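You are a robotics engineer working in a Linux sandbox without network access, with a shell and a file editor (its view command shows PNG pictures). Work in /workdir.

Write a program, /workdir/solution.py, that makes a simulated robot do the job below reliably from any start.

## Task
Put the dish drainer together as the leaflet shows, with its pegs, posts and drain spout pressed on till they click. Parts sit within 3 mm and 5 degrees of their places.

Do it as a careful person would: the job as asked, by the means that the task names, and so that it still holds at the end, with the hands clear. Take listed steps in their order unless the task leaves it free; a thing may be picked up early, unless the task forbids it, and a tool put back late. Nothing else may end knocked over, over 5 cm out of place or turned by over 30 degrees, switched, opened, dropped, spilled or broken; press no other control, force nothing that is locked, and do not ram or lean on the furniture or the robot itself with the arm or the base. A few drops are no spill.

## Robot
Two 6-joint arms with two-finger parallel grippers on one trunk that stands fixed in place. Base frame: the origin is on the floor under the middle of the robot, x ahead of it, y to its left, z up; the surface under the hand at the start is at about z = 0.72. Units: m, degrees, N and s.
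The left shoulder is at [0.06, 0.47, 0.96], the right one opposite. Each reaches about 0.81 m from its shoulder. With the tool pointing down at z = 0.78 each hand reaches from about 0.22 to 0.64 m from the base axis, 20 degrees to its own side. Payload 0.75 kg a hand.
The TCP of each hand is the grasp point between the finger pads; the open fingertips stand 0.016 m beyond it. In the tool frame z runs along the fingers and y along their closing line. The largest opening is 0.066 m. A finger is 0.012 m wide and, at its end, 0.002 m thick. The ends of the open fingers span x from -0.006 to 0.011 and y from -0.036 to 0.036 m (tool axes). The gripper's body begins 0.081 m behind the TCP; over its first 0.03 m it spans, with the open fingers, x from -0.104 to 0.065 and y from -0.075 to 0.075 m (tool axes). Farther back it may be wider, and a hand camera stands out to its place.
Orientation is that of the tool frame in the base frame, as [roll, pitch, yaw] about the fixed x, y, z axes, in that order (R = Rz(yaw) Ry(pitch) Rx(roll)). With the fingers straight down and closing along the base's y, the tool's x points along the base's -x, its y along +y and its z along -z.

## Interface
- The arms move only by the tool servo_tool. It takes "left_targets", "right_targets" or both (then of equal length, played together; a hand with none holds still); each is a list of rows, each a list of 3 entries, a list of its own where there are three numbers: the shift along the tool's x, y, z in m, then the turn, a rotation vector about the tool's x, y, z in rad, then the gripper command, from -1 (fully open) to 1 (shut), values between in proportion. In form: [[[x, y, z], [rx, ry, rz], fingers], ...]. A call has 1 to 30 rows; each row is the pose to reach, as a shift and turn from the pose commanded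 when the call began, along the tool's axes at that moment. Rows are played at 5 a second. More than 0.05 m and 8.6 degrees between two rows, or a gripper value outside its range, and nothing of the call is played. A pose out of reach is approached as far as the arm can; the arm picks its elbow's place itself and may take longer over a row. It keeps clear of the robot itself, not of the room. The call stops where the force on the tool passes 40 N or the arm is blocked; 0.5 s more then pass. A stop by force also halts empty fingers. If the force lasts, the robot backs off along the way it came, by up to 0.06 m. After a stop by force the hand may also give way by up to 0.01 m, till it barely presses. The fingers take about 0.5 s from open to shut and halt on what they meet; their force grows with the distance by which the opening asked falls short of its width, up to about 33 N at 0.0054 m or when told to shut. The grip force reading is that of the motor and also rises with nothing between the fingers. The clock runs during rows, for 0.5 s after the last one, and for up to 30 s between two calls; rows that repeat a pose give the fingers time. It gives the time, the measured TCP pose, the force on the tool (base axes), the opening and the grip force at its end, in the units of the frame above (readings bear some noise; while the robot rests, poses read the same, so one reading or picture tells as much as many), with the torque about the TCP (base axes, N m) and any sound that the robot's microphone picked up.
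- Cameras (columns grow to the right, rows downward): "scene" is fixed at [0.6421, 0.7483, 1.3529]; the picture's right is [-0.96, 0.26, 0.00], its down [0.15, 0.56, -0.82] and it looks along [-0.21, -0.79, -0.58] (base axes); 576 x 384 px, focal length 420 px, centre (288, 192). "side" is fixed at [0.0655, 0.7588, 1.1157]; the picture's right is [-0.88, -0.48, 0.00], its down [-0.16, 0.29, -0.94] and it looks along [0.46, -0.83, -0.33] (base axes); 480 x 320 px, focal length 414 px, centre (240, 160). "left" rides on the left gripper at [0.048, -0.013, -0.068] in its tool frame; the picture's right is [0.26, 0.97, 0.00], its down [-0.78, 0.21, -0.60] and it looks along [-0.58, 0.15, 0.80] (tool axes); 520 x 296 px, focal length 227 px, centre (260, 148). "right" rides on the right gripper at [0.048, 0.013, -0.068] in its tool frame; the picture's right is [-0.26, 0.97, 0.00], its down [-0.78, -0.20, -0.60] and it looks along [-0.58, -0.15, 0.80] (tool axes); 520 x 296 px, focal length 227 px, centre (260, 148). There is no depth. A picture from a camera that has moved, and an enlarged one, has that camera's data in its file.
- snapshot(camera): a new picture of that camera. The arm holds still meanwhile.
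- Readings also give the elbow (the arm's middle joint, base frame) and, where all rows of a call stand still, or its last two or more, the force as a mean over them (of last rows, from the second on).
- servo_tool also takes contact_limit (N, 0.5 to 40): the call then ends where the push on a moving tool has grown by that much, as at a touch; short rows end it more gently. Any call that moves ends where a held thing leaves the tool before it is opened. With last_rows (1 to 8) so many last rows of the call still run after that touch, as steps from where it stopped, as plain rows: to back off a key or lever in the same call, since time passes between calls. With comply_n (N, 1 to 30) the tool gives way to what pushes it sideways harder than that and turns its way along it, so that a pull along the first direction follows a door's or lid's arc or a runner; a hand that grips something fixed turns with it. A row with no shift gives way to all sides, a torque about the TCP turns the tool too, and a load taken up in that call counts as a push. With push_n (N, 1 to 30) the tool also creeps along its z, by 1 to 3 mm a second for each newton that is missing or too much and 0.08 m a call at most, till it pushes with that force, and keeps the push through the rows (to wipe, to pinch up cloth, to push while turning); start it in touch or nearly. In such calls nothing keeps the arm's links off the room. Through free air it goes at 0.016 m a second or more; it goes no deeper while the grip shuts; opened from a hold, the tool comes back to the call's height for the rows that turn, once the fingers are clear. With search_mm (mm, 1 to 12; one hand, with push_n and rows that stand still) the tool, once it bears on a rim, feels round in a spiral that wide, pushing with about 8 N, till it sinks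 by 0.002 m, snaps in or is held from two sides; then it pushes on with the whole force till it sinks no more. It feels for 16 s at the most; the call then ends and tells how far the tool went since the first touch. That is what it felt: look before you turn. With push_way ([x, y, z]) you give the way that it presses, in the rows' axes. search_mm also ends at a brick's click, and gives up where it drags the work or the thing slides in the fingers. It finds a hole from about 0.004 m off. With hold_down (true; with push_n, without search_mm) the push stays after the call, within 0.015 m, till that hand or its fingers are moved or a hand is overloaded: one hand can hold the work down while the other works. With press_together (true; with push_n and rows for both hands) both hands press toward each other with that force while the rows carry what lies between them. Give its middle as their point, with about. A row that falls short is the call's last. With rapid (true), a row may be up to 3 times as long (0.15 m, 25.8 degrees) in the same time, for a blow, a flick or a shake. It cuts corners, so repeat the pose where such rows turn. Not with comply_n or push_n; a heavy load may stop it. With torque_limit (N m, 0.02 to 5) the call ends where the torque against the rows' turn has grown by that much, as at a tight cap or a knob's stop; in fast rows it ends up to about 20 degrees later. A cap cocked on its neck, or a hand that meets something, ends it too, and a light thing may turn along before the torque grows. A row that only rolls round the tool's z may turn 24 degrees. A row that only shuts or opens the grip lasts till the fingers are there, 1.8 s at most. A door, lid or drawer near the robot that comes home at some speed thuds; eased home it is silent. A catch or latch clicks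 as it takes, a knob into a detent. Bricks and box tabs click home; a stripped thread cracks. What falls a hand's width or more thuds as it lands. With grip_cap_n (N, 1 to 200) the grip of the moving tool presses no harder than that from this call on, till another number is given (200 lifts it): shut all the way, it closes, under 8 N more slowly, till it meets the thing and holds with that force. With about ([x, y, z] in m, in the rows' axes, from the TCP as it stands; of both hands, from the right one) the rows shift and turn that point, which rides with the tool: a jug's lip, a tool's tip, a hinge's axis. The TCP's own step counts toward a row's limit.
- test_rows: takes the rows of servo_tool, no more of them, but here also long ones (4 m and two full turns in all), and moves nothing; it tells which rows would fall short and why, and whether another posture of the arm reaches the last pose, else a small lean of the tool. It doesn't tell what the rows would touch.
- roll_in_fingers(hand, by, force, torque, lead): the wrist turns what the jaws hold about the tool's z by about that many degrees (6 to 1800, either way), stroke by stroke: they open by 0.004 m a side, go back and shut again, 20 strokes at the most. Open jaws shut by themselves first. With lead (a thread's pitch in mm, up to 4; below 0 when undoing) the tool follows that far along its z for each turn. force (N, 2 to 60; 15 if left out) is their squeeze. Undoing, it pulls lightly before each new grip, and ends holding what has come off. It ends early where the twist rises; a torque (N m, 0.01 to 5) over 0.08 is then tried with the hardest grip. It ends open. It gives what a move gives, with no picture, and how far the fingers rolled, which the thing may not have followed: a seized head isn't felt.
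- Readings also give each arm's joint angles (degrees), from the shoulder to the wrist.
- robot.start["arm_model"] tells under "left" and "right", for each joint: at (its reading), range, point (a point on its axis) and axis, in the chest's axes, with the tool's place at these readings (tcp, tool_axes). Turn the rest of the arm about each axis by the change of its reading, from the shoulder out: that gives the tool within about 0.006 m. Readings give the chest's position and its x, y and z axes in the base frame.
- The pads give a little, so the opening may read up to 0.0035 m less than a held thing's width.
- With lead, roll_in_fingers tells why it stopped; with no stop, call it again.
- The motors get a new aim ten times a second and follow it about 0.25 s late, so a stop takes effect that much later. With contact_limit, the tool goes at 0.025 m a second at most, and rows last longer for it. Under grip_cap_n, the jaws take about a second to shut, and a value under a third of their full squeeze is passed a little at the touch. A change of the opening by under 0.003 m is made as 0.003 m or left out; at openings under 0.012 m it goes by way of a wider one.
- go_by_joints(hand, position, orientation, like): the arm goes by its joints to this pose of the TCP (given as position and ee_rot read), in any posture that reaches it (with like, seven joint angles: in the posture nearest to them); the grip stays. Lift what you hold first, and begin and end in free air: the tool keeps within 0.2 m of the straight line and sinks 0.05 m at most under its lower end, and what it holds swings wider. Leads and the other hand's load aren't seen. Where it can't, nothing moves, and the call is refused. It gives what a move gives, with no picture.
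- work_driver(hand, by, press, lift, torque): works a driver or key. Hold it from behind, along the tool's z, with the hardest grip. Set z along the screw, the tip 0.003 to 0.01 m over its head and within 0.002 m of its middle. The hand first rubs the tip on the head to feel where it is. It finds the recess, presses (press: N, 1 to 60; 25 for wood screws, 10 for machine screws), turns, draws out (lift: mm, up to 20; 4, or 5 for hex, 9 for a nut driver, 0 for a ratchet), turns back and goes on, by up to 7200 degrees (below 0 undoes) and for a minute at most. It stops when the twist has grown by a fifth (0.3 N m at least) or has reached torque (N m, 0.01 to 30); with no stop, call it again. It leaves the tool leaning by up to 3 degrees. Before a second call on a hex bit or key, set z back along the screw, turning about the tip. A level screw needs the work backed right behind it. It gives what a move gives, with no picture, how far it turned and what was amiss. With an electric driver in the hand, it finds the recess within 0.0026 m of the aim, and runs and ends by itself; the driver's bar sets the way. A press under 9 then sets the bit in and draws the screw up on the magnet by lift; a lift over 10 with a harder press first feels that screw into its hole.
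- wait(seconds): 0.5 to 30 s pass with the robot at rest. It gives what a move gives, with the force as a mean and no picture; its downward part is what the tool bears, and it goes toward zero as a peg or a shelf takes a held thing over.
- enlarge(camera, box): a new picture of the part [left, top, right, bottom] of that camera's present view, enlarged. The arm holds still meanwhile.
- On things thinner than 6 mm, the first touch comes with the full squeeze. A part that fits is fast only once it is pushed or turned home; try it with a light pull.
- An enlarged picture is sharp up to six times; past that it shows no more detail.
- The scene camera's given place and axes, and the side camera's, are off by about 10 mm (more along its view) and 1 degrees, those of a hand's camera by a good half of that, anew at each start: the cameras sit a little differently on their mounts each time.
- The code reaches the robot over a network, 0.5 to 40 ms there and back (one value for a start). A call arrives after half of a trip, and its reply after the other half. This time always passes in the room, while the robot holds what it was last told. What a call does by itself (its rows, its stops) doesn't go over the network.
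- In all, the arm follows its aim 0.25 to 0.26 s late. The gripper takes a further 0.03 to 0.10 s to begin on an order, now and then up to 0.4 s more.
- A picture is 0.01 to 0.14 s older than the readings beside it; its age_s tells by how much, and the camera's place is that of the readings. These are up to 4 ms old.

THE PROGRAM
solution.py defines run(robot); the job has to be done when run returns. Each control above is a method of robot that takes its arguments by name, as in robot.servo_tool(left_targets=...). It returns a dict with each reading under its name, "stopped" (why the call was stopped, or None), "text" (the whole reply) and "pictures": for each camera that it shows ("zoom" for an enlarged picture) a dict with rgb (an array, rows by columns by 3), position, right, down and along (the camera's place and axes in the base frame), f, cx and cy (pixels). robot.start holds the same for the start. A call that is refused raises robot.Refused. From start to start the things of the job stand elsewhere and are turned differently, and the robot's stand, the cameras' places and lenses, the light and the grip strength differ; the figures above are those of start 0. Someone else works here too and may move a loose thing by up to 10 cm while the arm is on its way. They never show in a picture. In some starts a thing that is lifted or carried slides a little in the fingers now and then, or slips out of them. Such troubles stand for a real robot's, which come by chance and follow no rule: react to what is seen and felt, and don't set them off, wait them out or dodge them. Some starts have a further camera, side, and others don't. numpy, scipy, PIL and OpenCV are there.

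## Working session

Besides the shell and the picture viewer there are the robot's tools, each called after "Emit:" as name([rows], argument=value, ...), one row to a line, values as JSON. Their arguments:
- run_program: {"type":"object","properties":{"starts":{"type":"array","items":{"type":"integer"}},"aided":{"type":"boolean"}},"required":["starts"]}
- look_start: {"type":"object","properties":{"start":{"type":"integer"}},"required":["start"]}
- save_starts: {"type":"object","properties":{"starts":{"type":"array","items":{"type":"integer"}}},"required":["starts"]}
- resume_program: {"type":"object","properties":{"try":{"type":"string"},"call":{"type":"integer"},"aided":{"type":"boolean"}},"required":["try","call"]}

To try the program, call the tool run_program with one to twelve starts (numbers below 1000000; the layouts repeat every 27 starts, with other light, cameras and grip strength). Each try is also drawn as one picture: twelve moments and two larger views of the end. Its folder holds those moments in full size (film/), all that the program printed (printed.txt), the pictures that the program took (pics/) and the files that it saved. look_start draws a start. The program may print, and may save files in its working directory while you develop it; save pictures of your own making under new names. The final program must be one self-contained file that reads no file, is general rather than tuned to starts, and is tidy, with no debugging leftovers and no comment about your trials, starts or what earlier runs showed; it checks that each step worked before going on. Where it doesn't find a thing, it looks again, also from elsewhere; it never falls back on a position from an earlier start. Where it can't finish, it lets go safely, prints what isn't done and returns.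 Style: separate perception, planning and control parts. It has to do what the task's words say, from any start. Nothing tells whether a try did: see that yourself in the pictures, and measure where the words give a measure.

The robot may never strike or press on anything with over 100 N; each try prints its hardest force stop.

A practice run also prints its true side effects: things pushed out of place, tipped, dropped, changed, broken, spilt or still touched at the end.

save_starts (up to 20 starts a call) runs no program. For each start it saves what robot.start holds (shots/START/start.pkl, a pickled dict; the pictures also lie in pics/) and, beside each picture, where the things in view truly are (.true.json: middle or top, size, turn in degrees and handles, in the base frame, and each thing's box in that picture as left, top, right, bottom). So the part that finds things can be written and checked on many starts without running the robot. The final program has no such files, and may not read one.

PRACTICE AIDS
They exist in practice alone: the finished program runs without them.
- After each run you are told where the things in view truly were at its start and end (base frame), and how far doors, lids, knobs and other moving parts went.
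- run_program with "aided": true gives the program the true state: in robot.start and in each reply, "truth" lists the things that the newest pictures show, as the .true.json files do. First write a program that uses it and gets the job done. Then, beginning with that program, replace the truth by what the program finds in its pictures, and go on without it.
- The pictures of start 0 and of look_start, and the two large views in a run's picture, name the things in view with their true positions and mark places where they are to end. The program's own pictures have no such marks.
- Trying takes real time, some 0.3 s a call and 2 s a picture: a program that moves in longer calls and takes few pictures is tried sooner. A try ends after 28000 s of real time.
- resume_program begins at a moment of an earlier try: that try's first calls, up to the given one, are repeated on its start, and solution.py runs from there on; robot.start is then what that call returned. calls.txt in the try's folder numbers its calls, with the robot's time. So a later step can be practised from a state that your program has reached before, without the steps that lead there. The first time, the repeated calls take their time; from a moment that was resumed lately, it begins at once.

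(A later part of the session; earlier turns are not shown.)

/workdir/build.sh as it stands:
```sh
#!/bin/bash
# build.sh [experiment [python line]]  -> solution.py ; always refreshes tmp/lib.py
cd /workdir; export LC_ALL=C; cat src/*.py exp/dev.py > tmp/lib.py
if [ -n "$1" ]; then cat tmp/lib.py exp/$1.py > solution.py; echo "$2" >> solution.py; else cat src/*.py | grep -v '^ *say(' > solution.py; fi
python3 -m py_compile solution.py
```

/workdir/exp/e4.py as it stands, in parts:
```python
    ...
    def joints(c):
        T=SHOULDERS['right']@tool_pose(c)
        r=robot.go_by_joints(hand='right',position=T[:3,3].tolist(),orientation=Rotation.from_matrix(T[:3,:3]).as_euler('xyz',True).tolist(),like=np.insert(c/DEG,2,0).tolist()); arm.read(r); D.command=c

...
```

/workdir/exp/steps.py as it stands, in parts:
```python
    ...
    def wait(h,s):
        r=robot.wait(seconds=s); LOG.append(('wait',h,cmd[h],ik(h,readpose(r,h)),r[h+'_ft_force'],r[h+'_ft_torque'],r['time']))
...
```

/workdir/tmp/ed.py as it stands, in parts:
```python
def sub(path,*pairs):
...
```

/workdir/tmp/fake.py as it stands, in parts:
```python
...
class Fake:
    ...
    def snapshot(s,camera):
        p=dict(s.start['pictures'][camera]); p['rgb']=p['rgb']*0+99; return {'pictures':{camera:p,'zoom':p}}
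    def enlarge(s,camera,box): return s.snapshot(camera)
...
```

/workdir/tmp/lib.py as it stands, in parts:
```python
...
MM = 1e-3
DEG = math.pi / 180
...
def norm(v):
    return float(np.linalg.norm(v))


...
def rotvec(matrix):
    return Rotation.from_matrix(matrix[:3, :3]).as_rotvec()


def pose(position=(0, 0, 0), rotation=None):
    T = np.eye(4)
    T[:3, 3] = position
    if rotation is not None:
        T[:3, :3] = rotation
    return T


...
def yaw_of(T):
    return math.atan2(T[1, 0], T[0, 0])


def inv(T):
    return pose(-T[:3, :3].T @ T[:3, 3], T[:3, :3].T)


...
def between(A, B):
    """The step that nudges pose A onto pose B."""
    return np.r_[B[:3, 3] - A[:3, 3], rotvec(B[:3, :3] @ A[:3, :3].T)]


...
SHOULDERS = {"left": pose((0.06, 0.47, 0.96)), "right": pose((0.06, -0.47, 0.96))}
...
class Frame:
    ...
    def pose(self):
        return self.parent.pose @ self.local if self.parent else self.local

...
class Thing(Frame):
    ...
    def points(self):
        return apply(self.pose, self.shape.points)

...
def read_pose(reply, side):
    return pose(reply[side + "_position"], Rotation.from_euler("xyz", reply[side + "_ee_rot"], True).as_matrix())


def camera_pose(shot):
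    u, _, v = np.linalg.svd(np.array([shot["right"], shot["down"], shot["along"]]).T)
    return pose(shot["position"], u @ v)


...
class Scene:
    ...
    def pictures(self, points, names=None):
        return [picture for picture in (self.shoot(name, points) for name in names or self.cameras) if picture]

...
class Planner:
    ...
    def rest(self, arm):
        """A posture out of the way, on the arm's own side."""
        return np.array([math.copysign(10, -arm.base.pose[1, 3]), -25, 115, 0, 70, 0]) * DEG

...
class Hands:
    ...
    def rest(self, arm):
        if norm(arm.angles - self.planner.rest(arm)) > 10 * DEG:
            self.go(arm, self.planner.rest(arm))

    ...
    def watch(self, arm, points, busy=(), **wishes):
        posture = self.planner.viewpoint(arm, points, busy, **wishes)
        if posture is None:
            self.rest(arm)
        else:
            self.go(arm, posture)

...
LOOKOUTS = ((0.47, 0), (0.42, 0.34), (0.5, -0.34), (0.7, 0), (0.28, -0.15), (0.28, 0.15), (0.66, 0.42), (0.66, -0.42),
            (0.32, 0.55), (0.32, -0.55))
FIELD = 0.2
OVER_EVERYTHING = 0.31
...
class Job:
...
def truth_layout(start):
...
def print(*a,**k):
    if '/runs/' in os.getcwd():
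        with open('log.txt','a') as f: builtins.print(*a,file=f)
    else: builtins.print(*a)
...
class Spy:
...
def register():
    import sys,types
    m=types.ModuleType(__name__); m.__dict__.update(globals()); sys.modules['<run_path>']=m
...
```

```bash
cd /workdir && head -30 runs/021_start8/log.txt | cut -c1-220; cat tmp/d1.py; cat tmp/ed.py; cat tmp/mont.py; cat tmp/fake.py
```

```text
[2s L-1] scan [0.47 0.  ] [0.2  1.13 0.31] {'anyhow': False}
[8s L2] FOUND tray [0.69, 0.68, 0.66] [377.35 -31.26 747.88] yaw 1 up 1.00 cov 0.84 33s
[8s L2] no leaflet [0.49]  9s
[8s L2] no hoop board [0.38]  8s
[8s L2] no cup [0.39, 0.29]  10s
[8s L2] no rail [0.43, 0.42]  15s
[8s L2] no rail [0.45, 0.45]  15s
[8s L2] no spout [0.13, 0.05, 0.1]  7s
[8s L2] scan [0.42 0.34] [0.2  1.13 0.31] {'anyhow': False}
[48s L3] no leaflet [0.02, 0.07]  12s
[48s L3] no hoop board [0.39, 0.38]  11s
[48s L3] no divider stand [0.48]  6s
[48s L3] no spout [0.03, 0.03, 0.01]  12s
[48s L3] scan [ 0.5  -0.34] [0.2  1.13 0.31] {'anyhow': False}
[81s L4] no leaflet [0.14]  9s
[81s L4] no cup [0.08, 0.09]  11s
[81s L4] no rail [0.14, 0.2, 0.15]  16s
[81s L4] no rail [0.17, 0.21]  13s
[81s L4] no spout [0.25, 0.21, 0.25]  8s
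[81s L4] scan [0.7 0. ] [0.2  1.13 0.31] {'anyhow': False}
[116s L5] no leaflet [0.38]  10s
[116s L5] no rail [0.26]  16s
[116s L5] no rail [0.24]  8s
[116s L5] no spout [0.17, 0.07]  6s
[116s L5] scan [ 0.28 -0.15] [0.2  1.13 0.31] {'anyhow': False}
[152s L6] no peg board [0.34]  7s
[152s L6] no rail [0.32, 0.31]  15s
[152s L6] no rail [0.28, 0.34]  11s
[152s L6] no spout [0.03, 0.07]  8s
[152s L6] scan [0.28 0.15] [0.2  1.13 0.31] {'anyhow': False}
from lib import *
import types,sys
DBG['save']=False
LEVEL=np.array([1,1,0,0,0,1.])
def trial(sc,kind,T,pics):
    with sc.belief.on_trial():
        t=sc.belief.track(Thing(kind,inv(sc.table.pose)@T,sc.table),spread((4,4,.3),(.1,.1,2)),pose(apply(T,SHAPES[kind].middle)))
        return support(fit(sc.belief,pics,[t],sc.scenery()+[t]),[t]) or 0,100
for st in eval(sys.argv[1]):
    sc=Scene(types.SimpleNamespace(start=pickle.load(open(f'../shots/{st}/start.pkl','rb')))); W=truth_layout(st); line=f'{st:2d}'; t0=time.time()
    pics=[Picture(s,sc.cameras[n]) for n,s in sc.shots.items()]
    for kind in ('tray','leaflet'):
        S=SHAPES[kind]; rest=rests_of(Thing(kind,pose()))[0]; use=pics[:1] if kind=='tray' else pics
        true=[T for k,T in W if k==kind]
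        c=np.r_[0.47,np.round(true[0][1,3]/.3)*.3 if true and kind!='rail' else 0,sc.table.pose[2,3]]
        if kind=='leaflet': c[0]=.75
        C=search(S,strewn([rest],c,0.27),LEVEL,use,solids_of(sc.scenery()))
        R=sorted(((trial(sc,kind,T,use),T) for T in C),key=lambda r:-r[0][0]*r[0][1]/(r[0][1]+10))
        def err(T):
            if not true: return 0
            if kind=='tray': return 999*(abs(yaw_of(T))>.3)+norm((T-true[0])[:3,3])/MM/4
            return min(norm(apply(inv(sc.things[0].pose)@T,S.middle)-apply(inv(W[0][1])@U,S.middle)) for U in true)/MM
        if not R: line+=f' {kind[:3]} NONE'; continue
        wrong=[r[0][0] for r in R if err(r[1])>20]
        line+=f' {kind[:3]} {R[0][0][0]:.2f}'+('!!' if err(R[0][1])>20 else '')+(f'/{max(wrong):.2f}' if wrong else '')
        t=sc.missing.pop(0); sc.attach(t,sc.table,R[0][1],spread(4,2)*LEVEL)
        if kind=='tray': sc.fit(use)
        m=sc.fit(pics)
        for k,T in W[4:]:
            h={'peg':'peg board','post':'peg board','hoop':'hoop board','divider':'divider stand'}.get(k)
            if h==kind: sc.add(k,sc.things[0].pose@inv(W[0][1])@T,spread(3,1))
    m=sc.fit(pics); cv2.imwrite(f'd{st}.jpg',tile(draw(m,pics),2))
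    print(line.replace('0.','.'),f'{time.time()-t0:.0f}s',flush=True)
    pickle.dump(inv(sc.things[0].pose)@sc.things[1].pose,open(f'leaf{st}.pkl','wb'))
def sub(path,*pairs):
    path='/workdir/'+(path if '/' in path else 'src/'+path+'.py'); s=open(path).read()
    for a,b in zip(pairs[::2],pairs[1::2]):
        if isinstance(a,tuple):
            i=s.index(a[0]); j=s.index(a[1],i+1) if a[1] else len(s); s=s[:i]+b+s[j:]
        else:
            assert s.count(a)==1,(s.count(a),a); s=s.replace(a,b)
    open(path,'w').write(s)
import cv2, numpy as np, sys
def mont(files, out, cols=3, scale=1.0):
    ims=[cv2.imread(f) if isinstance(f,str) else f for f in files]
    ims=[cv2.resize(i,None,fx=scale,fy=scale,interpolation=cv2.INTER_CUBIC if scale>1 else cv2.INTER_AREA) for i in ims]
    h=max(i.shape[0] for i in ims); w=max(i.shape[1] for i in ims)
    rows=(len(ims)+cols-1)//cols
    M=np.zeros((rows*h,cols*w,3),np.uint8)
    for k,i in enumerate(ims):
        M[k//cols*h:k//cols*h+i.shape[0],k%cols*w:k%cols*w+i.shape[1]]=i
        if isinstance(files[k],str):
            cv2.putText(M,files[k][-28:],(k%cols*w+3,k//cols*h+12),cv2.FONT_HERSHEY_SIMPLEX,0.4,(0,255,255),1)
    cv2.imwrite(out,M)
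if __name__=='__main__':
    mont(sys.argv[4:],sys.argv[1],int(sys.argv[2]),float(sys.argv[3]))
"""A crude kinematic stand-in for the robot, to shake out plain bugs."""
import sys,os,pickle,numpy as np
sys.path.insert(0,'/workdir'); import solution as S
st=int(sys.argv[1]); d=f'/workdir/tmp/fake_start{st}'; os.makedirs(d,exist_ok=True); os.chdir(d)
class Fake:
    Refused=RuntimeError
    def __init__(s):
        s.start=pickle.load(open(f'/workdir/shots/{st}/start.pkl','rb')); s.start['truth']=[]; s.r=dict(s.start); s.r['text']=''; s.r['stopped']=None
    def servo_tool(s,**k):
        for side in ('left','right'):
            rows=k.get(side+'_targets')
            if not rows: continue
            P=[S.pose()]+[S.pose(r[0],S.rot(r[1])) for r in rows]
            for a,b in zip(P,P[1:]):
                d=S.between(a,b); assert S.norm(d[:3])<0.05 and S.norm(d[3:])<8.6*S.DEG,(d,)
            T=S.read_pose(s.r,side)@P[-1]; q=S.solve_joints(S.inv(S.SHOULDERS[side])@T)/S.DEG
            if side=='left': q*=(-1,1,1,-1,1,-1)
            s.r[side+'_position']=T[:3,3]; s.r[side+'_ee_rot']=S.Rotation.from_matrix(T[:3,:3]).as_euler('xyz',True); s.r[side+'_joint angles']=np.insert(q,2,0)
            s.r[side+'_gripper_width']=max(0.033*(1-rows[-1][2]),0.012); s.r['time']+=0.5+0.2*len(rows)
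        return dict(s.r)
    def snapshot(s,camera):
        p=dict(s.start['pictures'][camera]); p['rgb']=p['rgb']*0+99; return {'pictures':{camera:p,'zoom':p}}
    def enlarge(s,camera,box): return s.snapshot(camera)
S.run(Fake())
```

View /workdir/runs/021_start8/look001.jpg

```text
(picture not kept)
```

```bash
cd /workdir && ./build.sh main && cd tmp && cat > k1.py <<'E'
from lib import *
import sys
register()
def report(sc):
    for a in sc.arms:
        d=between(SHOULDERS[a.side],a.base.local); m0=inv(read_pose(START,a.side))@camera_pose(START['pictures'][a.side]); c=between(pose(),inv(m0)@a.camera.local)
        print(a.side,'base',d[:3]/MM,d[3:]/DEG,'dq',a.joints.offsets/DEG,'cam',c[:3]/MM,c[3:]/DEG)
    for n in ('scene','side'):
        if n in sc.cameras:
            c=between(pose(),inv(camera_pose(START['pictures'][n]))@sc.cameras[n].local); print(n,c[:3]/MM,c[3:]/DEG)
    print('table',sc.table.pose[2,3])
    for t in sc.things:
        if t.parent is sc.table: print(t.kind,t.local[:3,3]/MM,rotvec(t.local)/DEG)
START=pickle.load(open('../shots/8/start.pkl','rb'))
sc=pickle.load(open('../runs/021_start8/ck_0post_2296.pkl','rb'))[0]
report(sc)
for k,T in truth_layout(8):
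    if k in('tray','peg board','hoop board','cup','rail','spout','divider stand'): print('true',k,T[:3,3]/MM,yaw_of(T)/DEG)
for n,p in START['pictures'].items(): print(n,p['f'],p['cx'],p['cy'],p['rgb'].shape)
E
python3 k1.py
```

```text
left base [-12.82  25.68   0.31] [-0.45 -0.42  0.14] dq [ 0.22  0.27  0.06  0.5  -0.06  1.02] cam [-0.86  2.43 -1.22] [-0.15  0.01 -0.04]
right base [-4.77 21.38 13.93] [-1.01 -1.19 -0.09] dq [-0.15  2.44  0.97  3.71 -0.5  -1.64] cam [ 2.76 -0.44  6.79] [-0.46 -0.54  1.01]
scene [ 25.95   3.06 -34.85] [-0.66 -0.24 -0.41]
side [  8.52   6.03 -30.96] [-0.56 -1.09 -0.32]
table 0.7222425121297317
tray [382.11 -18.64  -0.22] [0.05 0.01 0.63]
leaflet [585.82  -8.69  -0.8 ] [ 0.03 -0.3  -5.8 ]
peg board [ 455.15 -336.64   -0.23] [ 0.06 -0.14  0.52]
hoop board [429.48 262.9   -0.72] [   0.07   -0.11 -179.44]
divider stand [288.42 309.99   0.37] [0.01 0.55 0.59]
cup [314.21 214.48  -0.18] [ 0.34 -0.5  45.42]
rail [221.82 -79.28   0.21] [  0.19  -0.03 -90.39]
rail [190.52 172.67   9.57] [ 51.33 -46.96 -85.51]
spout [ 349.02 -327.32   11.28] [ 59.43 -79.19  56.05]
true tray [390. -50. 720.] 0.0
true peg board [ 460. -370.  720.] 0.0
true hoop board [440. 232. 720.] 0.0
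true divider stand [300. 280. 720.] 0.0
true cup [324. 184. 720.] 45.0
true rail [ 229. -109.  720.] -91.0
true rail [531. -88. 720.] -92.0
true spout [ 354.3  -360.13  730.81] 73.00000000000001
scene 492.2 288.0 192.0 (384, 576, 3)
right 226.9 260.0 148.0 (296, 520, 3)
left 226.9 260.0 148.0 (296, 520, 3)
side 439.6 240.0 160.0 (320, 480, 3)
```

```bash
cd /workdir && ls -d runs/*; ls runs/*/ck_* | grep -v 021 | awk -F/ '{a[$2]=$0} END{for(k in a) print a[k]}'; du -sh runs; cat exp/collect.py
```

```text
runs/003_start2
runs/004_start2
runs/005_start1
runs/005_start2
runs/006_start3
runs/007_start0
runs/008_start0
runs/009_start0
runs/010_start0
runs/011_start3
runs/012_start9
runs/013_start0
runs/013_start9
runs/014_start0
runs/014_start3
runs/014_start4
runs/014_start9
runs/015_start9
runs/016_start9
runs/017_start1
runs/017_start9
runs/018_start8
runs/019_start9
runs/020_start0
runs/021_start8
runs/017_start1/ck_9spout_395.pkl
runs/012_start9/ck_hoops_386.pkl
runs/019_start9/ck_9spout_19.pkl
runs/017_start9/ck_7cup_244.pkl
1.4G	runs
import pickle, time
LOG=[]; MOV=[]
def run(robot):
    st={'r':robot.start}
    cmd={h:readpose(robot.start,h) for h in ('left','right')}
    grip={'left':-1,'right':-1}
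    def go(h,T,g=None,hold=2):
        if g is not None: grip[h]=g
        C=cmd[h]; d=inv(C)@T; w=rotvec(d); d=d[:3,3]
        n=int(max(norm(d)/0.03,norm(w)/DEG/7,0))+1
        rows=[[list(d*k/n),list(w*k/n),grip[h]] for k in range(1,n+1)]
        rows+= [rows[-1]]*hold
        r=robot.servo_tool(**{h+'_targets':rows[:30]})
        cmd[h]=T; st['r']=r
        MOV.append(dict(h=h,cmd=T,read={k:v for k,v in r.items() if k not in('pictures','truth')}))
        if r['stopped'] or 'short' in r['text']: print(r['stopped'],r['text'][:200])
    def snap(c,z=2):
        W,H={'scene':(576,384),'side':(480,320)}.get(c,(520,296))
        r=robot.wait(seconds=0.5)
        tiles=[[robot.enlarge(camera=c,box=[i*W//z,j*H//z,(i+1)*W//z,(j+1)*H//z])['pictures']['zoom'] for i in range(z)] for j in range(z)]
        p=dict(tiles[0][0]); p['rgb']=np.vstack([np.hstack([t['rgb'] for t in row]) for row in tiles])
        p['allpos']=[t['position'] for row in tiles for t in row]
        LOG.append(dict(cam=c,pic=p,cmd=cmd.get(c),read={k:v for k,v in r.items() if k not in('pictures','truth')}))
    tr=robot.start['truth']
    dv=[t for t in tr if 'divider' in t['name']][0]['centre']
    off=np.array([dv[0]-0.4,dv[1]-0.28,0])
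    park={'left':pose([0.25,0.55,1.1],ori()),'right':pose([0.25,-0.55,1.1],ori())}
    for h in park: go(h,park[h])
    snap('scene',4)
    rng=np.random.default_rng(int(robot.start['left_position'][0]*1e4))
    c=np.array([0.48,-0.05,0.74])+off
    for h in ('right','left'):
        n=0
        while n<20:
            p=c+[rng.uniform(-0.17,0.07),rng.uniform(-0.3,0.3),rng.uniform(0.13,0.22)]
            s=p-SHOULDER[h]; az=math.atan2(s[1],s[0])/DEG
            T=pose(p,ori(az+rng.uniform(-30,30),rng.uniform(-15,30),rng.uniform(-90,90)))
            q=ik(h,T)
            if q is None or q[2]<25*DEG or abs(q[5])>2.5 or q[4]>2: continue
            Cm=T@pose([0.048,0.013 if h=='right' else -0.013,-0.068],rot(np.array([-25.6,-33.45,100.77] if h=='right' else [-31.2,-24.1,72.4])*DEG))
            x=apply(inv(Cm),c)
            if x[2]<0.05 or abs(x[0]/x[2])>0.6 or not -0.55<x[1]/x[2]<0.3: continue
            go(h,T,[-1,-0.5,0,0.4,0.6,0.8,1.0][n%7]); snap(h); n+=1
        T=pose(np.array([0.42,0.15 if h=='left' else -0.15,0.92]),ori())
        go(h,T,-1)
        for ax in range(3):
            for k in [1,2,3,4,5,6,5,4,3,2,1,0,-1,-2,-3,-2,-1,0]:
                go(h,shifted(T,np.eye(3)[ax]*k*0.002),hold=0)
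        go(h,park[h])
    pickle.dump((LOG,MOV,tr),open('log.pkl','wb'))
```

View /workdir/runs/021_start8/look002.jpg

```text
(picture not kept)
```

```bash
cd /workdir && cd tmp && python3 - <<'E'
from ed import sub
sub('p_task',
('    def scan(self','        pictures = scene.pictures(centre + 1.3'),
'''    def face(self, points, steep, height):
        """Turns the free hands' cameras on some points, from different sides."""
        lines, middle = [], points.mean(0)
        for arm in sorted(self.scene.arms, key=lambda arm: norm(arm.base.pose[:3, 3] - middle)):
            with contextlib.suppress(Trouble):
                if arm.held:
                    self.hands.rest(arm)
                else:
                    self.hands.watch(arm, points, steep=steep, shun=lines, height=height)
                    lines.append(middle - arm.camera.pose[:3, 3])

    def scan(self, spot, radius, steep, height, anyhow):
        """Searches a patch of the table for what is missing."""
        scene = self.scene
        centre = np.r_[spot[:2], scene.table.pose[2, 3]]
        patch = centre + np.mgrid[-1:1:7j, -1:1:7j, 0:1:2j].reshape(3, -1).T * (radius, radius, 0.04) + Z * 0.02
        self.face(centre + 0.7 * (patch - centre), steep, height)
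''')
E
cd .. && cat > exp/rec.py <<'E'
def run(robot):
    robot=Spy(robot); t0=time.time(); job=Job(robot); sc=job.scene; OUT=[]
    def mosaic(c,z):
        full=robot.snapshot(camera=c)['pictures'][c]; H,W=full['rgb'].shape[:2]; rows=[]
        for j in range(z):
            row=[]
            for i in range(z):
                b=[i*W//z,j*H//z,(i+1)*W//z,(j+1)*H//z]
                t=robot.enlarge(camera=c,box=b)['pictures']['zoom']['rgb'].astype(float)
                row.append(t*full['rgb'][b[1]:b[3],b[0]:b[2]].mean((0,1))/t.mean((0,1)))
            rows.append(np.hstack(row))
        return dict(z=z,full=full,big=cv2.imencode('.jpg',np.vstack(rows).clip(0,255).astype(np.uint8),[1,97,cv2.IMWRITE_JPEG_SAMPLING_FACTOR,cv2.IMWRITE_JPEG_SAMPLING_FACTOR_444])[1])
    for spot in LOOKOUTS[:3]:
        centre = np.r_[spot[:2], 0.72]
        patch = centre + np.mgrid[-1:1:7j, -1:1:7j, 0:1:2j].reshape(3, -1).T * (FIELD, FIELD, 0.04) + Z * 0.02
        job.lookout.face(centre+0.7*(patch-centre),65*DEG,OVER_EVERYTHING)
        r=robot.wait(seconds=0.5)
        OUT.append(({k:v for k,v in r.items() if k not in('pictures','truth')},{c:mosaic(c,4) for c in sc.cameras}))
    pickle.dump((robot.start,OUT),open('rec.pkl','wb')); print(time.time()-t0)
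E
./build.sh rec; rm -f runs/021_start8/look*.pkl runs/021_start8/miss*
```

```text
(no output)
```

Emit:
run_program(starts=[8,33,50,28,41,46,32,53,45,30], aided=true)

```text
start 8: the program ran to its end; ended at 39 s after 215 calls; force stops 0; side effects: none; picture: runs/022_start8/film.png
truly, at the start (base frame, m): plate hoop middle [0.44, 0.28, 0.775], turned -90.0 degrees; plate hoop middle [0.44, 0.248, 0.775], turned -90.0 degrees; plate hoop middle [0.44, 0.216, 0.775], turned -90.0 degrees; plate hoop middle [0.44, 0.184, 0.775], turned -90.0 degrees; cutlery cup middle [0.324, 0.184, 0.757], turned -45.0 degrees; orange divider middle [0.3, 0.28, 0.774], turned -90.0 degrees; side rail middle [0.229, -0.109, 0.726], turned -91.0 degrees; side rail middle [0.531, -0.088, 0.726], turned -92.0 degrees; yellow tumbler peg middle [0.434, -0.318, 0.778], turned -90.0 degrees; yellow tumbler peg middle [0.434, -0.37, 0.778], turned -90.0 degrees; yellow tumbler peg middle [0.434, -0.422, 0.778], turned -90.0 degrees; white corner post middle [0.486, -0.292, 0.772], turned -90.0 degrees; white corner post middle [0.486, -0.344, 0.772], turned -90.0 degrees; white corner post middle [0.486, -0.396, 0.772], turned -90.0 degrees; white corner post middle [0.486, -0.448, 0.772], turned -90.0 degrees; grey drain spout middle [0.347, -0.384, 0.73], turned -107.0 degrees
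truly, at the end (base frame, m): plate hoop middle [0.44, 0.28, 0.775], turned -90.0 degrees; plate hoop middle [0.44, 0.248, 0.775], turned -90.0 degrees; plate hoop middle [0.44, 0.216, 0.775], turned -90.0 degrees; plate hoop middle [0.44, 0.184, 0.775], turned -90.0 degrees; cutlery cup middle [0.324, 0.184, 0.757], turned -45.0 degrees; orange divider middle [0.3, 0.28, 0.774], turned -90.0 degrees; side rail middle [0.229, -0.109, 0.726], turned -91.0 degrees; side rail middle [0.531, -0.088, 0.726], turned -92.0 degrees; yellow tumbler peg middle [0.434, -0.318, 0.778], turned -90.0 degrees; yellow tumbler peg middle [0.434, -0.37, 0.778], turned -90.0 degrees; yellow tumbler peg middle [0.434, -0.422, 0.778], turned -90.0 degrees; white corner post middle [0.486, -0.292, 0.772], turned -90.0 degrees; white corner post middle [0.486, -0.344, 0.772], turned -90.0 degrees; white corner post middle [0.486, -0.396, 0.772], turned -90.0 degrees; white corner post middle [0.486, -0.448, 0.772], turned -90.0 degrees; grey drain spout middle [0.347, -0.384, 0.73], turned -107.0 degrees

start 33: the program ran to its end; ended at 46 s after 215 calls; force stops 0; side effects: none; picture: runs/022_start33/film.png
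truly, at the start (base frame, m): plate hoop middle [0.44, 0.38, 0.775], turned -90.0 degrees; plate hoop middle [0.44, 0.348, 0.775], turned -90.0 degrees; plate hoop middle [0.44, 0.316, 0.775], turned -90.0 degrees; plate hoop middle [0.44, 0.284, 0.775], turned -90.0 degrees; cutlery cup middle [0.309, 0.275, 0.757], turned 65.0 degrees; orange divider middle [0.3, 0.38, 0.774], turned -90.0 degrees; side rail middle [0.236, -0.006, 0.726], turned -96.0 degrees; side rail middle [0.537, 0.073, 0.726], turned -91.0 degrees; yellow tumbler peg middle [0.434, -0.218, 0.778], turned -90.0 degrees; yellow tumbler peg middle [0.434, -0.27, 0.778], turned -90.0 degrees; yellow tumbler peg middle [0.434, -0.322, 0.778], turned -90.0 degrees; white corner post middle [0.486, -0.192, 0.772], turned -90.0 degrees; white corner post middle [0.486, -0.244, 0.772], turned -90.0 degrees; white corner post middle [0.486, -0.296, 0.772], turned -90.0 degrees; white corner post middle [0.486, -0.348, 0.772], turned -90.0 degrees; grey drain spout middle [0.396, -0.378, 0.73], turned -108.0 degrees
truly, at the end (base frame, m): plate hoop middle [0.44, 0.38, 0.775], turned -90.0 degrees; plate hoop middle [0.44, 0.348, 0.775], turned -90.0 degrees; plate hoop middle [0.44, 0.316, 0.775], turned -90.0 degrees; plate hoop middle [0.44, 0.284, 0.775], turned -90.0 degrees; cutlery cup middle [0.309, 0.275, 0.757], turned 65.0 degrees; orange divider middle [0.3, 0.38, 0.774], turned -90.0 degrees; side rail middle [0.236, -0.006, 0.726], turned -96.0 degrees; side rail middle [0.537, 0.073, 0.726], turned -91.0 degrees; yellow tumbler peg middle [0.434, -0.218, 0.778], turned -90.0 degrees; yellow tumbler peg middle [0.434, -0.27, 0.778], turned -90.0 degrees; yellow tumbler peg middle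 [0.434, -0.322, 0.778], turned -90.0 degrees; white corner post middle [0.486, -0.192, 0.772], turned -90.0 degrees; white corner post middle [0.486, -0.244, 0.772], turned -90.0 degrees; white corner post middle [0.486, -0.296, 0.772], turned -90.0 degrees; white corner post middle [0.486, -0.348, 0.772], turned -90.0 degrees; grey drain spout middle [0.396, -0.378, 0.73], turned -108.0 degrees

start 50: the program ran to its end; ended at 44 s after 216 calls; force stops 0; side effects: none; picture: runs/022_start50/film.png
truly, at the start (base frame, m): plate hoop middle [0.59, 0.43, 0.775], turned -90.0 degrees; plate hoop middle [0.59, 0.398, 0.775], turned -90.0 degrees; plate hoop middle [0.59, 0.366, 0.775], turned -90.0 degrees; plate hoop middle [0.59, 0.334, 0.775], turned -90.0 degrees; cutlery cup middle [0.466, 0.546, 0.757], turned -169.0 degrees; orange divider middle [0.45, 0.43, 0.774], turned -90.0 degrees; side rail middle [0.382, -0.013, 0.726], turned -87.0 degrees; side rail middle [0.69, 0.153, 0.726], turned -83.0 degrees; yellow tumbler peg middle [0.584, -0.168, 0.778], turned -90.0 degrees; yellow tumbler peg middle [0.584, -0.22, 0.778], turned -90.0 degrees; yellow tumbler peg middle [0.584, -0.272, 0.778], turned -90.0 degrees; white corner post middle [0.636, -0.142, 0.772], turned -90.0 degrees; white corner post middle [0.636, -0.194, 0.772], turned -90.0 degrees; white corner post middle [0.636, -0.246, 0.772], turned -90.0 degrees; white corner post middle [0.636, -0.298, 0.772], turned -90.0 degrees; grey drain spout middle [0.424, -0.253, 0.73], turned -3.0 degrees
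truly, at the end (base frame, m): plate hoop middle [0.59, 0.43, 0.775], turned -90.0 degrees; plate hoop middle [0.59, 0.398, 0.775], turned -90.0 degrees; plate hoop middle [0.59, 0.366, 0.775], turned -90.0 degrees; plate hoop middle [0.59, 0.334, 0.775], turned -90.0 degrees; cutlery cup middle [0.466, 0.546, 0.757], turned -169.0 degrees; orange divider middle [0.45, 0.43, 0.774], turned -90.0 degrees; side rail middle [0.382, -0.013, 0.726], turned -87.0 degrees; side rail middle [0.69, 0.153, 0.726], turned -83.0 degrees; yellow tumbler peg middle [0.584, -0.168, 0.778], turned -90.0 degrees; yellow tumbler peg middle [0.584, -0.22, 0.778], turned -90.0 degrees; yellow tumbler peg middle [0.584, -0.272, 0.778], turned -90.0 degrees; white corner post middle [0.636, -0.142, 0.772], turned -90.0 degrees; white corner post middle [0.636, -0.194, 0.772], turned -90.0 degrees; white corner post middle [0.636, -0.246, 0.772], turned -90.0 degrees; white corner post middle [0.636, -0.298, 0.772], turned -90.0 degrees; grey drain spout middle [0.424, -0.253, 0.73], turned -3.0 degrees

start 28: the program ran to its end; ended at 47 s after 216 calls; force stops 0; side effects: none; picture: runs/022_start28/film.png
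truly, at the start (base frame, m): plate hoop middle [0.44, 0.43, 0.775], turned -90.0 degrees; plate hoop middle [0.44, 0.398, 0.775], turned -90.0 degrees; plate hoop middle [0.44, 0.366, 0.775], turned -90.0 degrees; plate hoop middle [0.44, 0.334, 0.775], turned -90.0 degrees; cutlery cup middle [0.443, 0.529, 0.757], turned -126.0 degrees; orange divider middle [0.3, 0.43, 0.774], turned -90.0 degrees; side rail middle [0.245, 0.116, 0.726], turned -90.0 degrees; side rail middle [0.528, -0.068, 0.726], turned 91.0 degrees; yellow tumbler peg middle [0.434, -0.168, 0.778], turned -90.0 degrees; yellow tumbler peg middle [0.434, -0.22, 0.778], turned -90.0 degrees; yellow tumbler peg middle [0.434, -0.272, 0.778], turned -90.0 degrees; white corner post middle [0.486, -0.142, 0.772], turned -90.0 degrees; white corner post middle [0.486, -0.194, 0.772], turned -90.0 degrees; white corner post middle [0.486, -0.246, 0.772], turned -90.0 degrees; white corner post middle [0.486, -0.298, 0.772], turned -90.0 degrees; grey drain spout middle [0.593, -0.156, 0.73], turned 37.0 degrees
truly, at the end (base frame, m): plate hoop middle [0.44, 0.43, 0.775], turned -90.0 degrees; plate hoop middle [0.44, 0.398, 0.775], turned -90.0 degrees; plate hoop middle [0.44, 0.366, 0.775], turned -90.0 degrees; plate hoop middle [0.44, 0.334, 0.775], turned -90.0 degrees; cutlery cup middle [0.443, 0.529, 0.757], turned -126.0 degrees; orange divider middle [0.3, 0.43, 0.774], turned -90.0 degrees; side rail middle [0.245, 0.116, 0.726], turned -90.0 degrees; side rail middle [0.528, -0.068, 0.726], turned 91.0 degrees; yellow tumbler peg middle [0.434, -0.168, 0.778], turned -90.0 degrees; yellow tumbler peg middle [0.434, -0.22, 0.778], turned -90.0 degrees; yellow tumbler peg middle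 [0.434, -0.272, 0.778], turned -90.0 degrees; white corner post middle [0.486, -0.142, 0.772], turned -90.0 degrees; white corner post middle [0.486, -0.194, 0.772], turned -90.0 degrees; white corner post middle [0.486, -0.246, 0.772], turned -90.0 degrees; white corner post middle [0.486, -0.298, 0.772], turned -90.0 degrees; grey drain spout middle [0.593, -0.156, 0.73], turned 37.0 degrees

start 41: the program ran to its end; ended at 38 s after 215 calls; force stops 0; side effects: none; picture: runs/022_start41/film.png
truly, at the start (base frame, m): plate hoop middle [0.59, 0.28, 0.775], turned -90.0 degrees; plate hoop middle [0.59, 0.248, 0.775], turned -90.0 degrees; plate hoop middle [0.59, 0.216, 0.775], turned -90.0 degrees; plate hoop middle [0.59, 0.184, 0.775], turned -90.0 degrees; cutlery cup middle [0.466, 0.191, 0.757], turned -72.0 degrees; orange divider middle [0.45, 0.28, 0.774], turned -90.0 degrees; side rail middle [0.384, -0.047, 0.726], turned -91.0 degrees; side rail middle [0.688, -0.235, 0.726], turned -88.0 degrees; yellow tumbler peg middle [0.584, -0.318, 0.778], turned -90.0 degrees; yellow tumbler peg middle [0.584, -0.37, 0.778], turned -90.0 degrees; yellow tumbler peg middle [0.584, -0.422, 0.778], turned -90.0 degrees; white corner post middle [0.636, -0.292, 0.772], turned -90.0 degrees; white corner post middle [0.636, -0.344, 0.772], turned -90.0 degrees; white corner post middle [0.636, -0.396, 0.772], turned -90.0 degrees; white corner post middle [0.636, -0.448, 0.772], turned -90.0 degrees; grey drain spout middle [0.523, -0.269, 0.73], turned -110.0 degrees
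truly, at the end (base frame, m): plate hoop middle [0.59, 0.28, 0.775], turned -90.0 degrees; plate hoop middle [0.59, 0.248, 0.775], turned -90.0 degrees; plate hoop middle [0.59, 0.216, 0.775], turned -90.0 degrees; plate hoop middle [0.59, 0.184, 0.775], turned -90.0 degrees; cutlery cup middle [0.466, 0.191, 0.757], turned -72.0 degrees; orange divider middle [0.45, 0.28, 0.774], turned -90.0 degrees; side rail middle [0.384, -0.047, 0.726], turned -91.0 degrees; side rail middle [0.688, -0.235, 0.726], turned -88.0 degrees; yellow tumbler peg middle [0.584, -0.318, 0.778], turned -90.0 degrees; yellow tumbler peg middle [0.584, -0.37, 0.778], turned -90.0 degrees; yellow tumbler peg middle [0.584, -0.422, 0.778], turned -90.0 degrees; white corner post middle [0.636, -0.292, 0.772], turned -90.0 degrees; white corner post middle [0.636, -0.344, 0.772], turned -90.0 degrees; white corner post middle [0.636, -0.396, 0.772], turned -90.0 degrees; white corner post middle [0.636, -0.448, 0.772], turned -90.0 degrees; grey drain spout middle [0.523, -0.269, 0.73], turned -110.0 degrees

start 46: the program ran to its end; ended at 43 s after 216 calls; force stops 0; side effects: none; picture: runs/022_start46/film.png
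truly, at the start (base frame, m): plate hoop middle [0.49, 0.23, 0.775], turned -90.0 degrees; plate hoop middle [0.49, 0.198, 0.775], turned -90.0 degrees; plate hoop middle [0.49, 0.166, 0.775], turned -90.0 degrees; plate hoop middle [0.49, 0.134, 0.775], turned -90.0 degrees; cutlery cup middle [0.372, 0.124, 0.757], turned -88.0 degrees; orange divider middle [0.35, 0.23, 0.774], turned -90.0 degrees; side rail middle [0.275, -0.167, 0.726], turned -92.0 degrees; side rail middle [0.583, -0.119, 0.726], turned -92.0 degrees; yellow tumbler peg middle [0.484, -0.368, 0.778], turned -90.0 degrees; yellow tumbler peg middle [0.484, -0.42, 0.778], turned -90.0 degrees; yellow tumbler peg middle [0.484, -0.472, 0.778], turned -90.0 degrees; white corner post middle [0.536, -0.342, 0.772], turned -90.0 degrees; white corner post middle [0.536, -0.394, 0.772], turned -90.0 degrees; white corner post middle [0.536, -0.446, 0.772], turned -90.0 degrees; white corner post middle [0.536, -0.498, 0.772], turned -90.0 degrees; grey drain spout middle [0.414, -0.443, 0.73], turned 3.0 degrees
truly, at the end (base frame, m): plate hoop middle [0.49, 0.23, 0.775], turned -90.0 degrees; plate hoop middle [0.49, 0.198, 0.775], turned -90.0 degrees; plate hoop middle [0.49, 0.166, 0.775], turned -90.0 degrees; plate hoop middle [0.49, 0.134, 0.775], turned -90.0 degrees; cutlery cup middle [0.372, 0.124, 0.757], turned -88.0 degrees; orange divider middle [0.35, 0.23, 0.774], turned -90.0 degrees; side rail middle [0.275, -0.167, 0.726], turned -92.0 degrees; side rail middle [0.583, -0.119, 0.726], turned -92.0 degrees; yellow tumbler peg middle [0.484, -0.368, 0.778], turned -90.0 degrees; yellow tumbler peg middle [0.484, -0.42, 0.778], turned -90.0 degrees; yellow tumbler peg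 middle [0.484, -0.472, 0.778], turned -90.0 degrees; white corner post middle [0.536, -0.342, 0.772], turned -90.0 degrees; white corner post middle [0.536, -0.394, 0.772], turned -90.0 degrees; white corner post middle [0.536, -0.446, 0.772], turned -90.0 degrees; white corner post middle [0.536, -0.498, 0.772], turned -90.0 degrees; grey drain spout middle [0.414, -0.443, 0.73], turned 3.0 degrees

start 32: the program ran to its end; ended at 39 s after 215 calls; force stops 0; side effects: none; picture: runs/022_start32/film.png
truly, at the start (base frame, m): plate hoop middle [0.49, 0.38, 0.775], turned -90.0 degrees; plate hoop middle [0.49, 0.348, 0.775], turned -90.0 degrees; plate hoop middle [0.49, 0.316, 0.775], turned -90.0 degrees; plate hoop middle [0.49, 0.284, 0.775], turned -90.0 degrees; cutlery cup middle [0.473, 0.445, 0.757], turned 92.0 degrees; orange divider middle [0.35, 0.38, 0.774], turned -90.0 degrees; side rail middle [0.294, 0.123, 0.726], turned -88.0 degrees; side rail middle [0.613, 0.048, 0.726], turned -83.0 degrees; yellow tumbler peg middle [0.484, -0.218, 0.778], turned -90.0 degrees; yellow tumbler peg middle [0.484, -0.27, 0.778], turned -90.0 degrees; yellow tumbler peg middle [0.484, -0.322, 0.778], turned -90.0 degrees; white corner post middle [0.536, -0.192, 0.772], turned -90.0 degrees; white corner post middle [0.536, -0.244, 0.772], turned -90.0 degrees; white corner post middle [0.536, -0.296, 0.772], turned -90.0 degrees; white corner post middle [0.536, -0.348, 0.772], turned -90.0 degrees; grey drain spout middle [0.472, -0.15, 0.73], turned -167.0 degrees
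truly, at the end (base frame, m): plate hoop middle [0.49, 0.38, 0.775], turned -90.0 degrees; plate hoop middle [0.49, 0.348, 0.775], turned -90.0 degrees; plate hoop middle [0.49, 0.316, 0.775], turned -90.0 degrees; plate hoop middle [0.49, 0.284, 0.775], turned -90.0 degrees; cutlery cup middle [0.473, 0.445, 0.757], turned 92.0 degrees; orange divider middle [0.35, 0.38, 0.774], turned -90.0 degrees; side rail middle [0.294, 0.123, 0.726], turned -88.0 degrees; side rail middle [0.613, 0.048, 0.726], turned -83.0 degrees; yellow tumbler peg middle [0.484, -0.218, 0.778], turned -90.0 degrees; yellow tumbler peg middle [0.484, -0.27, 0.778], turned -90.0 degrees; yellow tumbler peg middle [0.484, -0.322, 0.778], turned -90.0 degrees; white corner post middle [0.536, -0.192, 0.772], turned -90.0 degrees; white corner post middle [0.536, -0.244, 0.772], turned -90.0 degrees; white corner post middle [0.536, -0.296, 0.772], turned -90.0 degrees; white corner post middle [0.536, -0.348, 0.772], turned -90.0 degrees; grey drain spout middle [0.472, -0.15, 0.73], turned -167.0 degrees

start 53: the program ran to its end; ended at 40 s after 215 calls; force stops 0; side effects: none; picture: runs/022_start53/film.png
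truly, at the start (base frame, m): plate hoop middle [0.54, 0.23, 0.775], turned -90.0 degrees; plate hoop middle [0.54, 0.198, 0.775], turned -90.0 degrees; plate hoop middle [0.54, 0.166, 0.775], turned -90.0 degrees; plate hoop middle [0.54, 0.134, 0.775], turned -90.0 degrees; cutlery cup middle [0.409, 0.122, 0.757], turned 94.0 degrees; orange divider middle [0.4, 0.23, 0.774], turned -90.0 degrees; side rail middle [0.342, -0.235, 0.726], turned 95.0 degrees; side rail middle [0.644, -0.139, 0.726], turned -88.0 degrees; yellow tumbler peg middle [0.534, -0.368, 0.778], turned -90.0 degrees; yellow tumbler peg middle [0.534, -0.42, 0.778], turned -90.0 degrees; yellow tumbler peg middle [0.534, -0.472, 0.778], turned -90.0 degrees; white corner post middle [0.586, -0.342, 0.772], turned -90.0 degrees; white corner post middle [0.586, -0.394, 0.772], turned -90.0 degrees; white corner post middle [0.586, -0.446, 0.772], turned -90.0 degrees; white corner post middle [0.586, -0.498, 0.772], turned -90.0 degrees; grey drain spout middle [0.522, -0.298, 0.73], turned 10.0 degrees
truly, at the end (base frame, m): plate hoop middle [0.54, 0.23, 0.775], turned -90.0 degrees; plate hoop middle [0.54, 0.198, 0.775], turned -90.0 degrees; plate hoop middle [0.54, 0.166, 0.775], turned -90.0 degrees; plate hoop middle [0.54, 0.134, 0.775], turned -90.0 degrees; cutlery cup middle [0.409, 0.122, 0.757], turned 94.0 degrees; orange divider middle [0.4, 0.23, 0.774], turned -90.0 degrees; side rail middle [0.342, -0.235, 0.726], turned 95.0 degrees; side rail middle [0.644, -0.139, 0.726], turned -88.0 degrees; yellow tumbler peg middle [0.534, -0.368, 0.778], turned -90.0 degrees; yellow tumbler peg middle [0.534, -0.42, 0.778], turned -90.0 degrees; yellow tumbler peg middle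 [0.534, -0.472, 0.778], turned -90.0 degrees; white corner post middle [0.586, -0.342, 0.772], turned -90.0 degrees; white corner post middle [0.586, -0.394, 0.772], turned -90.0 degrees; white corner post middle [0.586, -0.446, 0.772], turned -90.0 degrees; white corner post middle [0.586, -0.498, 0.772], turned -90.0 degrees; grey drain spout middle [0.522, -0.298, 0.73], turned 10.0 degrees

start 45: the program ran to its end; ended at 51 s after 216 calls; force stops 0; side effects: none; picture: runs/022_start45/film.png
truly, at the start (base frame, m): plate hoop middle [0.54, 0.38, 0.775], turned -90.0 degrees; plate hoop middle [0.54, 0.348, 0.775], turned -90.0 degrees; plate hoop middle [0.54, 0.316, 0.775], turned -90.0 degrees; plate hoop middle [0.54, 0.284, 0.775], turned -90.0 degrees; cutlery cup middle [0.333, 0.289, 0.757], turned -173.0 degrees; orange divider middle [0.4, 0.38, 0.774], turned -90.0 degrees; side rail middle [0.318, 0.077, 0.726], turned -83.0 degrees; side rail middle [0.642, 0.081, 0.726], turned -89.0 degrees; yellow tumbler peg middle [0.534, -0.218, 0.778], turned -90.0 degrees; yellow tumbler peg middle [0.534, -0.27, 0.778], turned -90.0 degrees; yellow tumbler peg middle [0.534, -0.322, 0.778], turned -90.0 degrees; white corner post middle [0.586, -0.192, 0.772], turned -90.0 degrees; white corner post middle [0.586, -0.244, 0.772], turned -90.0 degrees; white corner post middle [0.586, -0.296, 0.772], turned -90.0 degrees; white corner post middle [0.586, -0.348, 0.772], turned -90.0 degrees; grey drain spout middle [0.679, -0.299, 0.73], turned -49.0 degrees
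truly, at the end (base frame, m): plate hoop middle [0.54, 0.38, 0.775], turned -90.0 degrees; plate hoop middle [0.54, 0.348, 0.775], turned -90.0 degrees; plate hoop middle [0.54, 0.316, 0.775], turned -90.0 degrees; plate hoop middle [0.54, 0.284, 0.775], turned -90.0 degrees; cutlery cup middle [0.333, 0.289, 0.757], turned -173.0 degrees; orange divider middle [0.4, 0.38, 0.774], turned -90.0 degrees; side rail middle [0.318, 0.077, 0.726], turned -83.0 degrees; side rail middle [0.642, 0.081, 0.726], turned -89.0 degrees; yellow tumbler peg middle [0.534, -0.218, 0.778], turned -90.0 degrees; yellow tumbler peg middle [0.534, -0.27, 0.778], turned -90.0 degrees; yellow tumbler peg middle [0.534, -0.322, 0.778], turned -90.0 degrees; white corner post middle [0.586, -0.192, 0.772], turned -90.0 degrees; white corner post middle [0.586, -0.244, 0.772], turned -90.0 degrees; white corner post middle [0.586, -0.296, 0.772], turned -90.0 degrees; white corner post middle [0.586, -0.348, 0.772], turned -90.0 degrees; grey drain spout middle [0.679, -0.299, 0.73], turned -49.0 degrees

start 30: the program ran to its end; ended at 40 s after 216 calls; force stops 0; side effects: none; picture: runs/022_start30/film.png
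truly, at the start (base frame, m): plate hoop middle [0.49, 0.33, 0.775], turned -90.0 degrees; plate hoop middle [0.49, 0.298, 0.775], turned -90.0 degrees; plate hoop middle [0.49, 0.266, 0.775], turned -90.0 degrees; plate hoop middle [0.49, 0.234, 0.775], turned -90.0 degrees; cutlery cup middle [0.59, 0.285, 0.757], turned -110.0 degrees; orange divider middle [0.35, 0.33, 0.774], turned -90.0 degrees; side rail middle [0.295, -0.047, 0.726], turned -94.0 degrees; side rail middle [0.597, -0.02, 0.726], turned -92.0 degrees; yellow tumbler peg middle [0.484, -0.268, 0.778], turned -90.0 degrees; yellow tumbler peg middle [0.484, -0.32, 0.778], turned -90.0 degrees; yellow tumbler peg middle [0.484, -0.372, 0.778], turned -90.0 degrees; white corner post middle [0.536, -0.242, 0.772], turned -90.0 degrees; white corner post middle [0.536, -0.294, 0.772], turned -90.0 degrees; white corner post middle [0.536, -0.346, 0.772], turned -90.0 degrees; white corner post middle [0.536, -0.398, 0.772], turned -90.0 degrees; grey drain spout middle [0.356, -0.36, 0.73], turned -108.0 degrees
truly, at the end (base frame, m): plate hoop middle [0.49, 0.33, 0.775], turned -90.0 degrees; plate hoop middle [0.49, 0.298, 0.775], turned -90.0 degrees; plate hoop middle [0.49, 0.266, 0.775], turned -90.0 degrees; plate hoop middle [0.49, 0.234, 0.775], turned -90.0 degrees; cutlery cup middle [0.59, 0.285, 0.757], turned -110.0 degrees; orange divider middle [0.35, 0.33, 0.774], turned -90.0 degrees; side rail middle [0.295, -0.047, 0.726], turned -94.0 degrees; side rail middle [0.597, -0.02, 0.726], turned -92.0 degrees; yellow tumbler peg middle [0.484, -0.268, 0.778], turned -90.0 degrees; yellow tumbler peg middle [0.484, -0.32, 0.778], turned -90.0 degrees; yellow tumbler peg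 middle [0.484, -0.372, 0.778], turned -90.0 degrees; white corner post middle [0.536, -0.242, 0.772], turned -90.0 degrees; white corner post middle [0.536, -0.294, 0.772], turned -90.0 degrees; white corner post middle [0.536, -0.346, 0.772], turned -90.0 degrees; white corner post middle [0.536, -0.398, 0.772], turned -90.0 degrees; grey drain spout middle [0.356, -0.36, 0.73], turned -108.0 degrees
```

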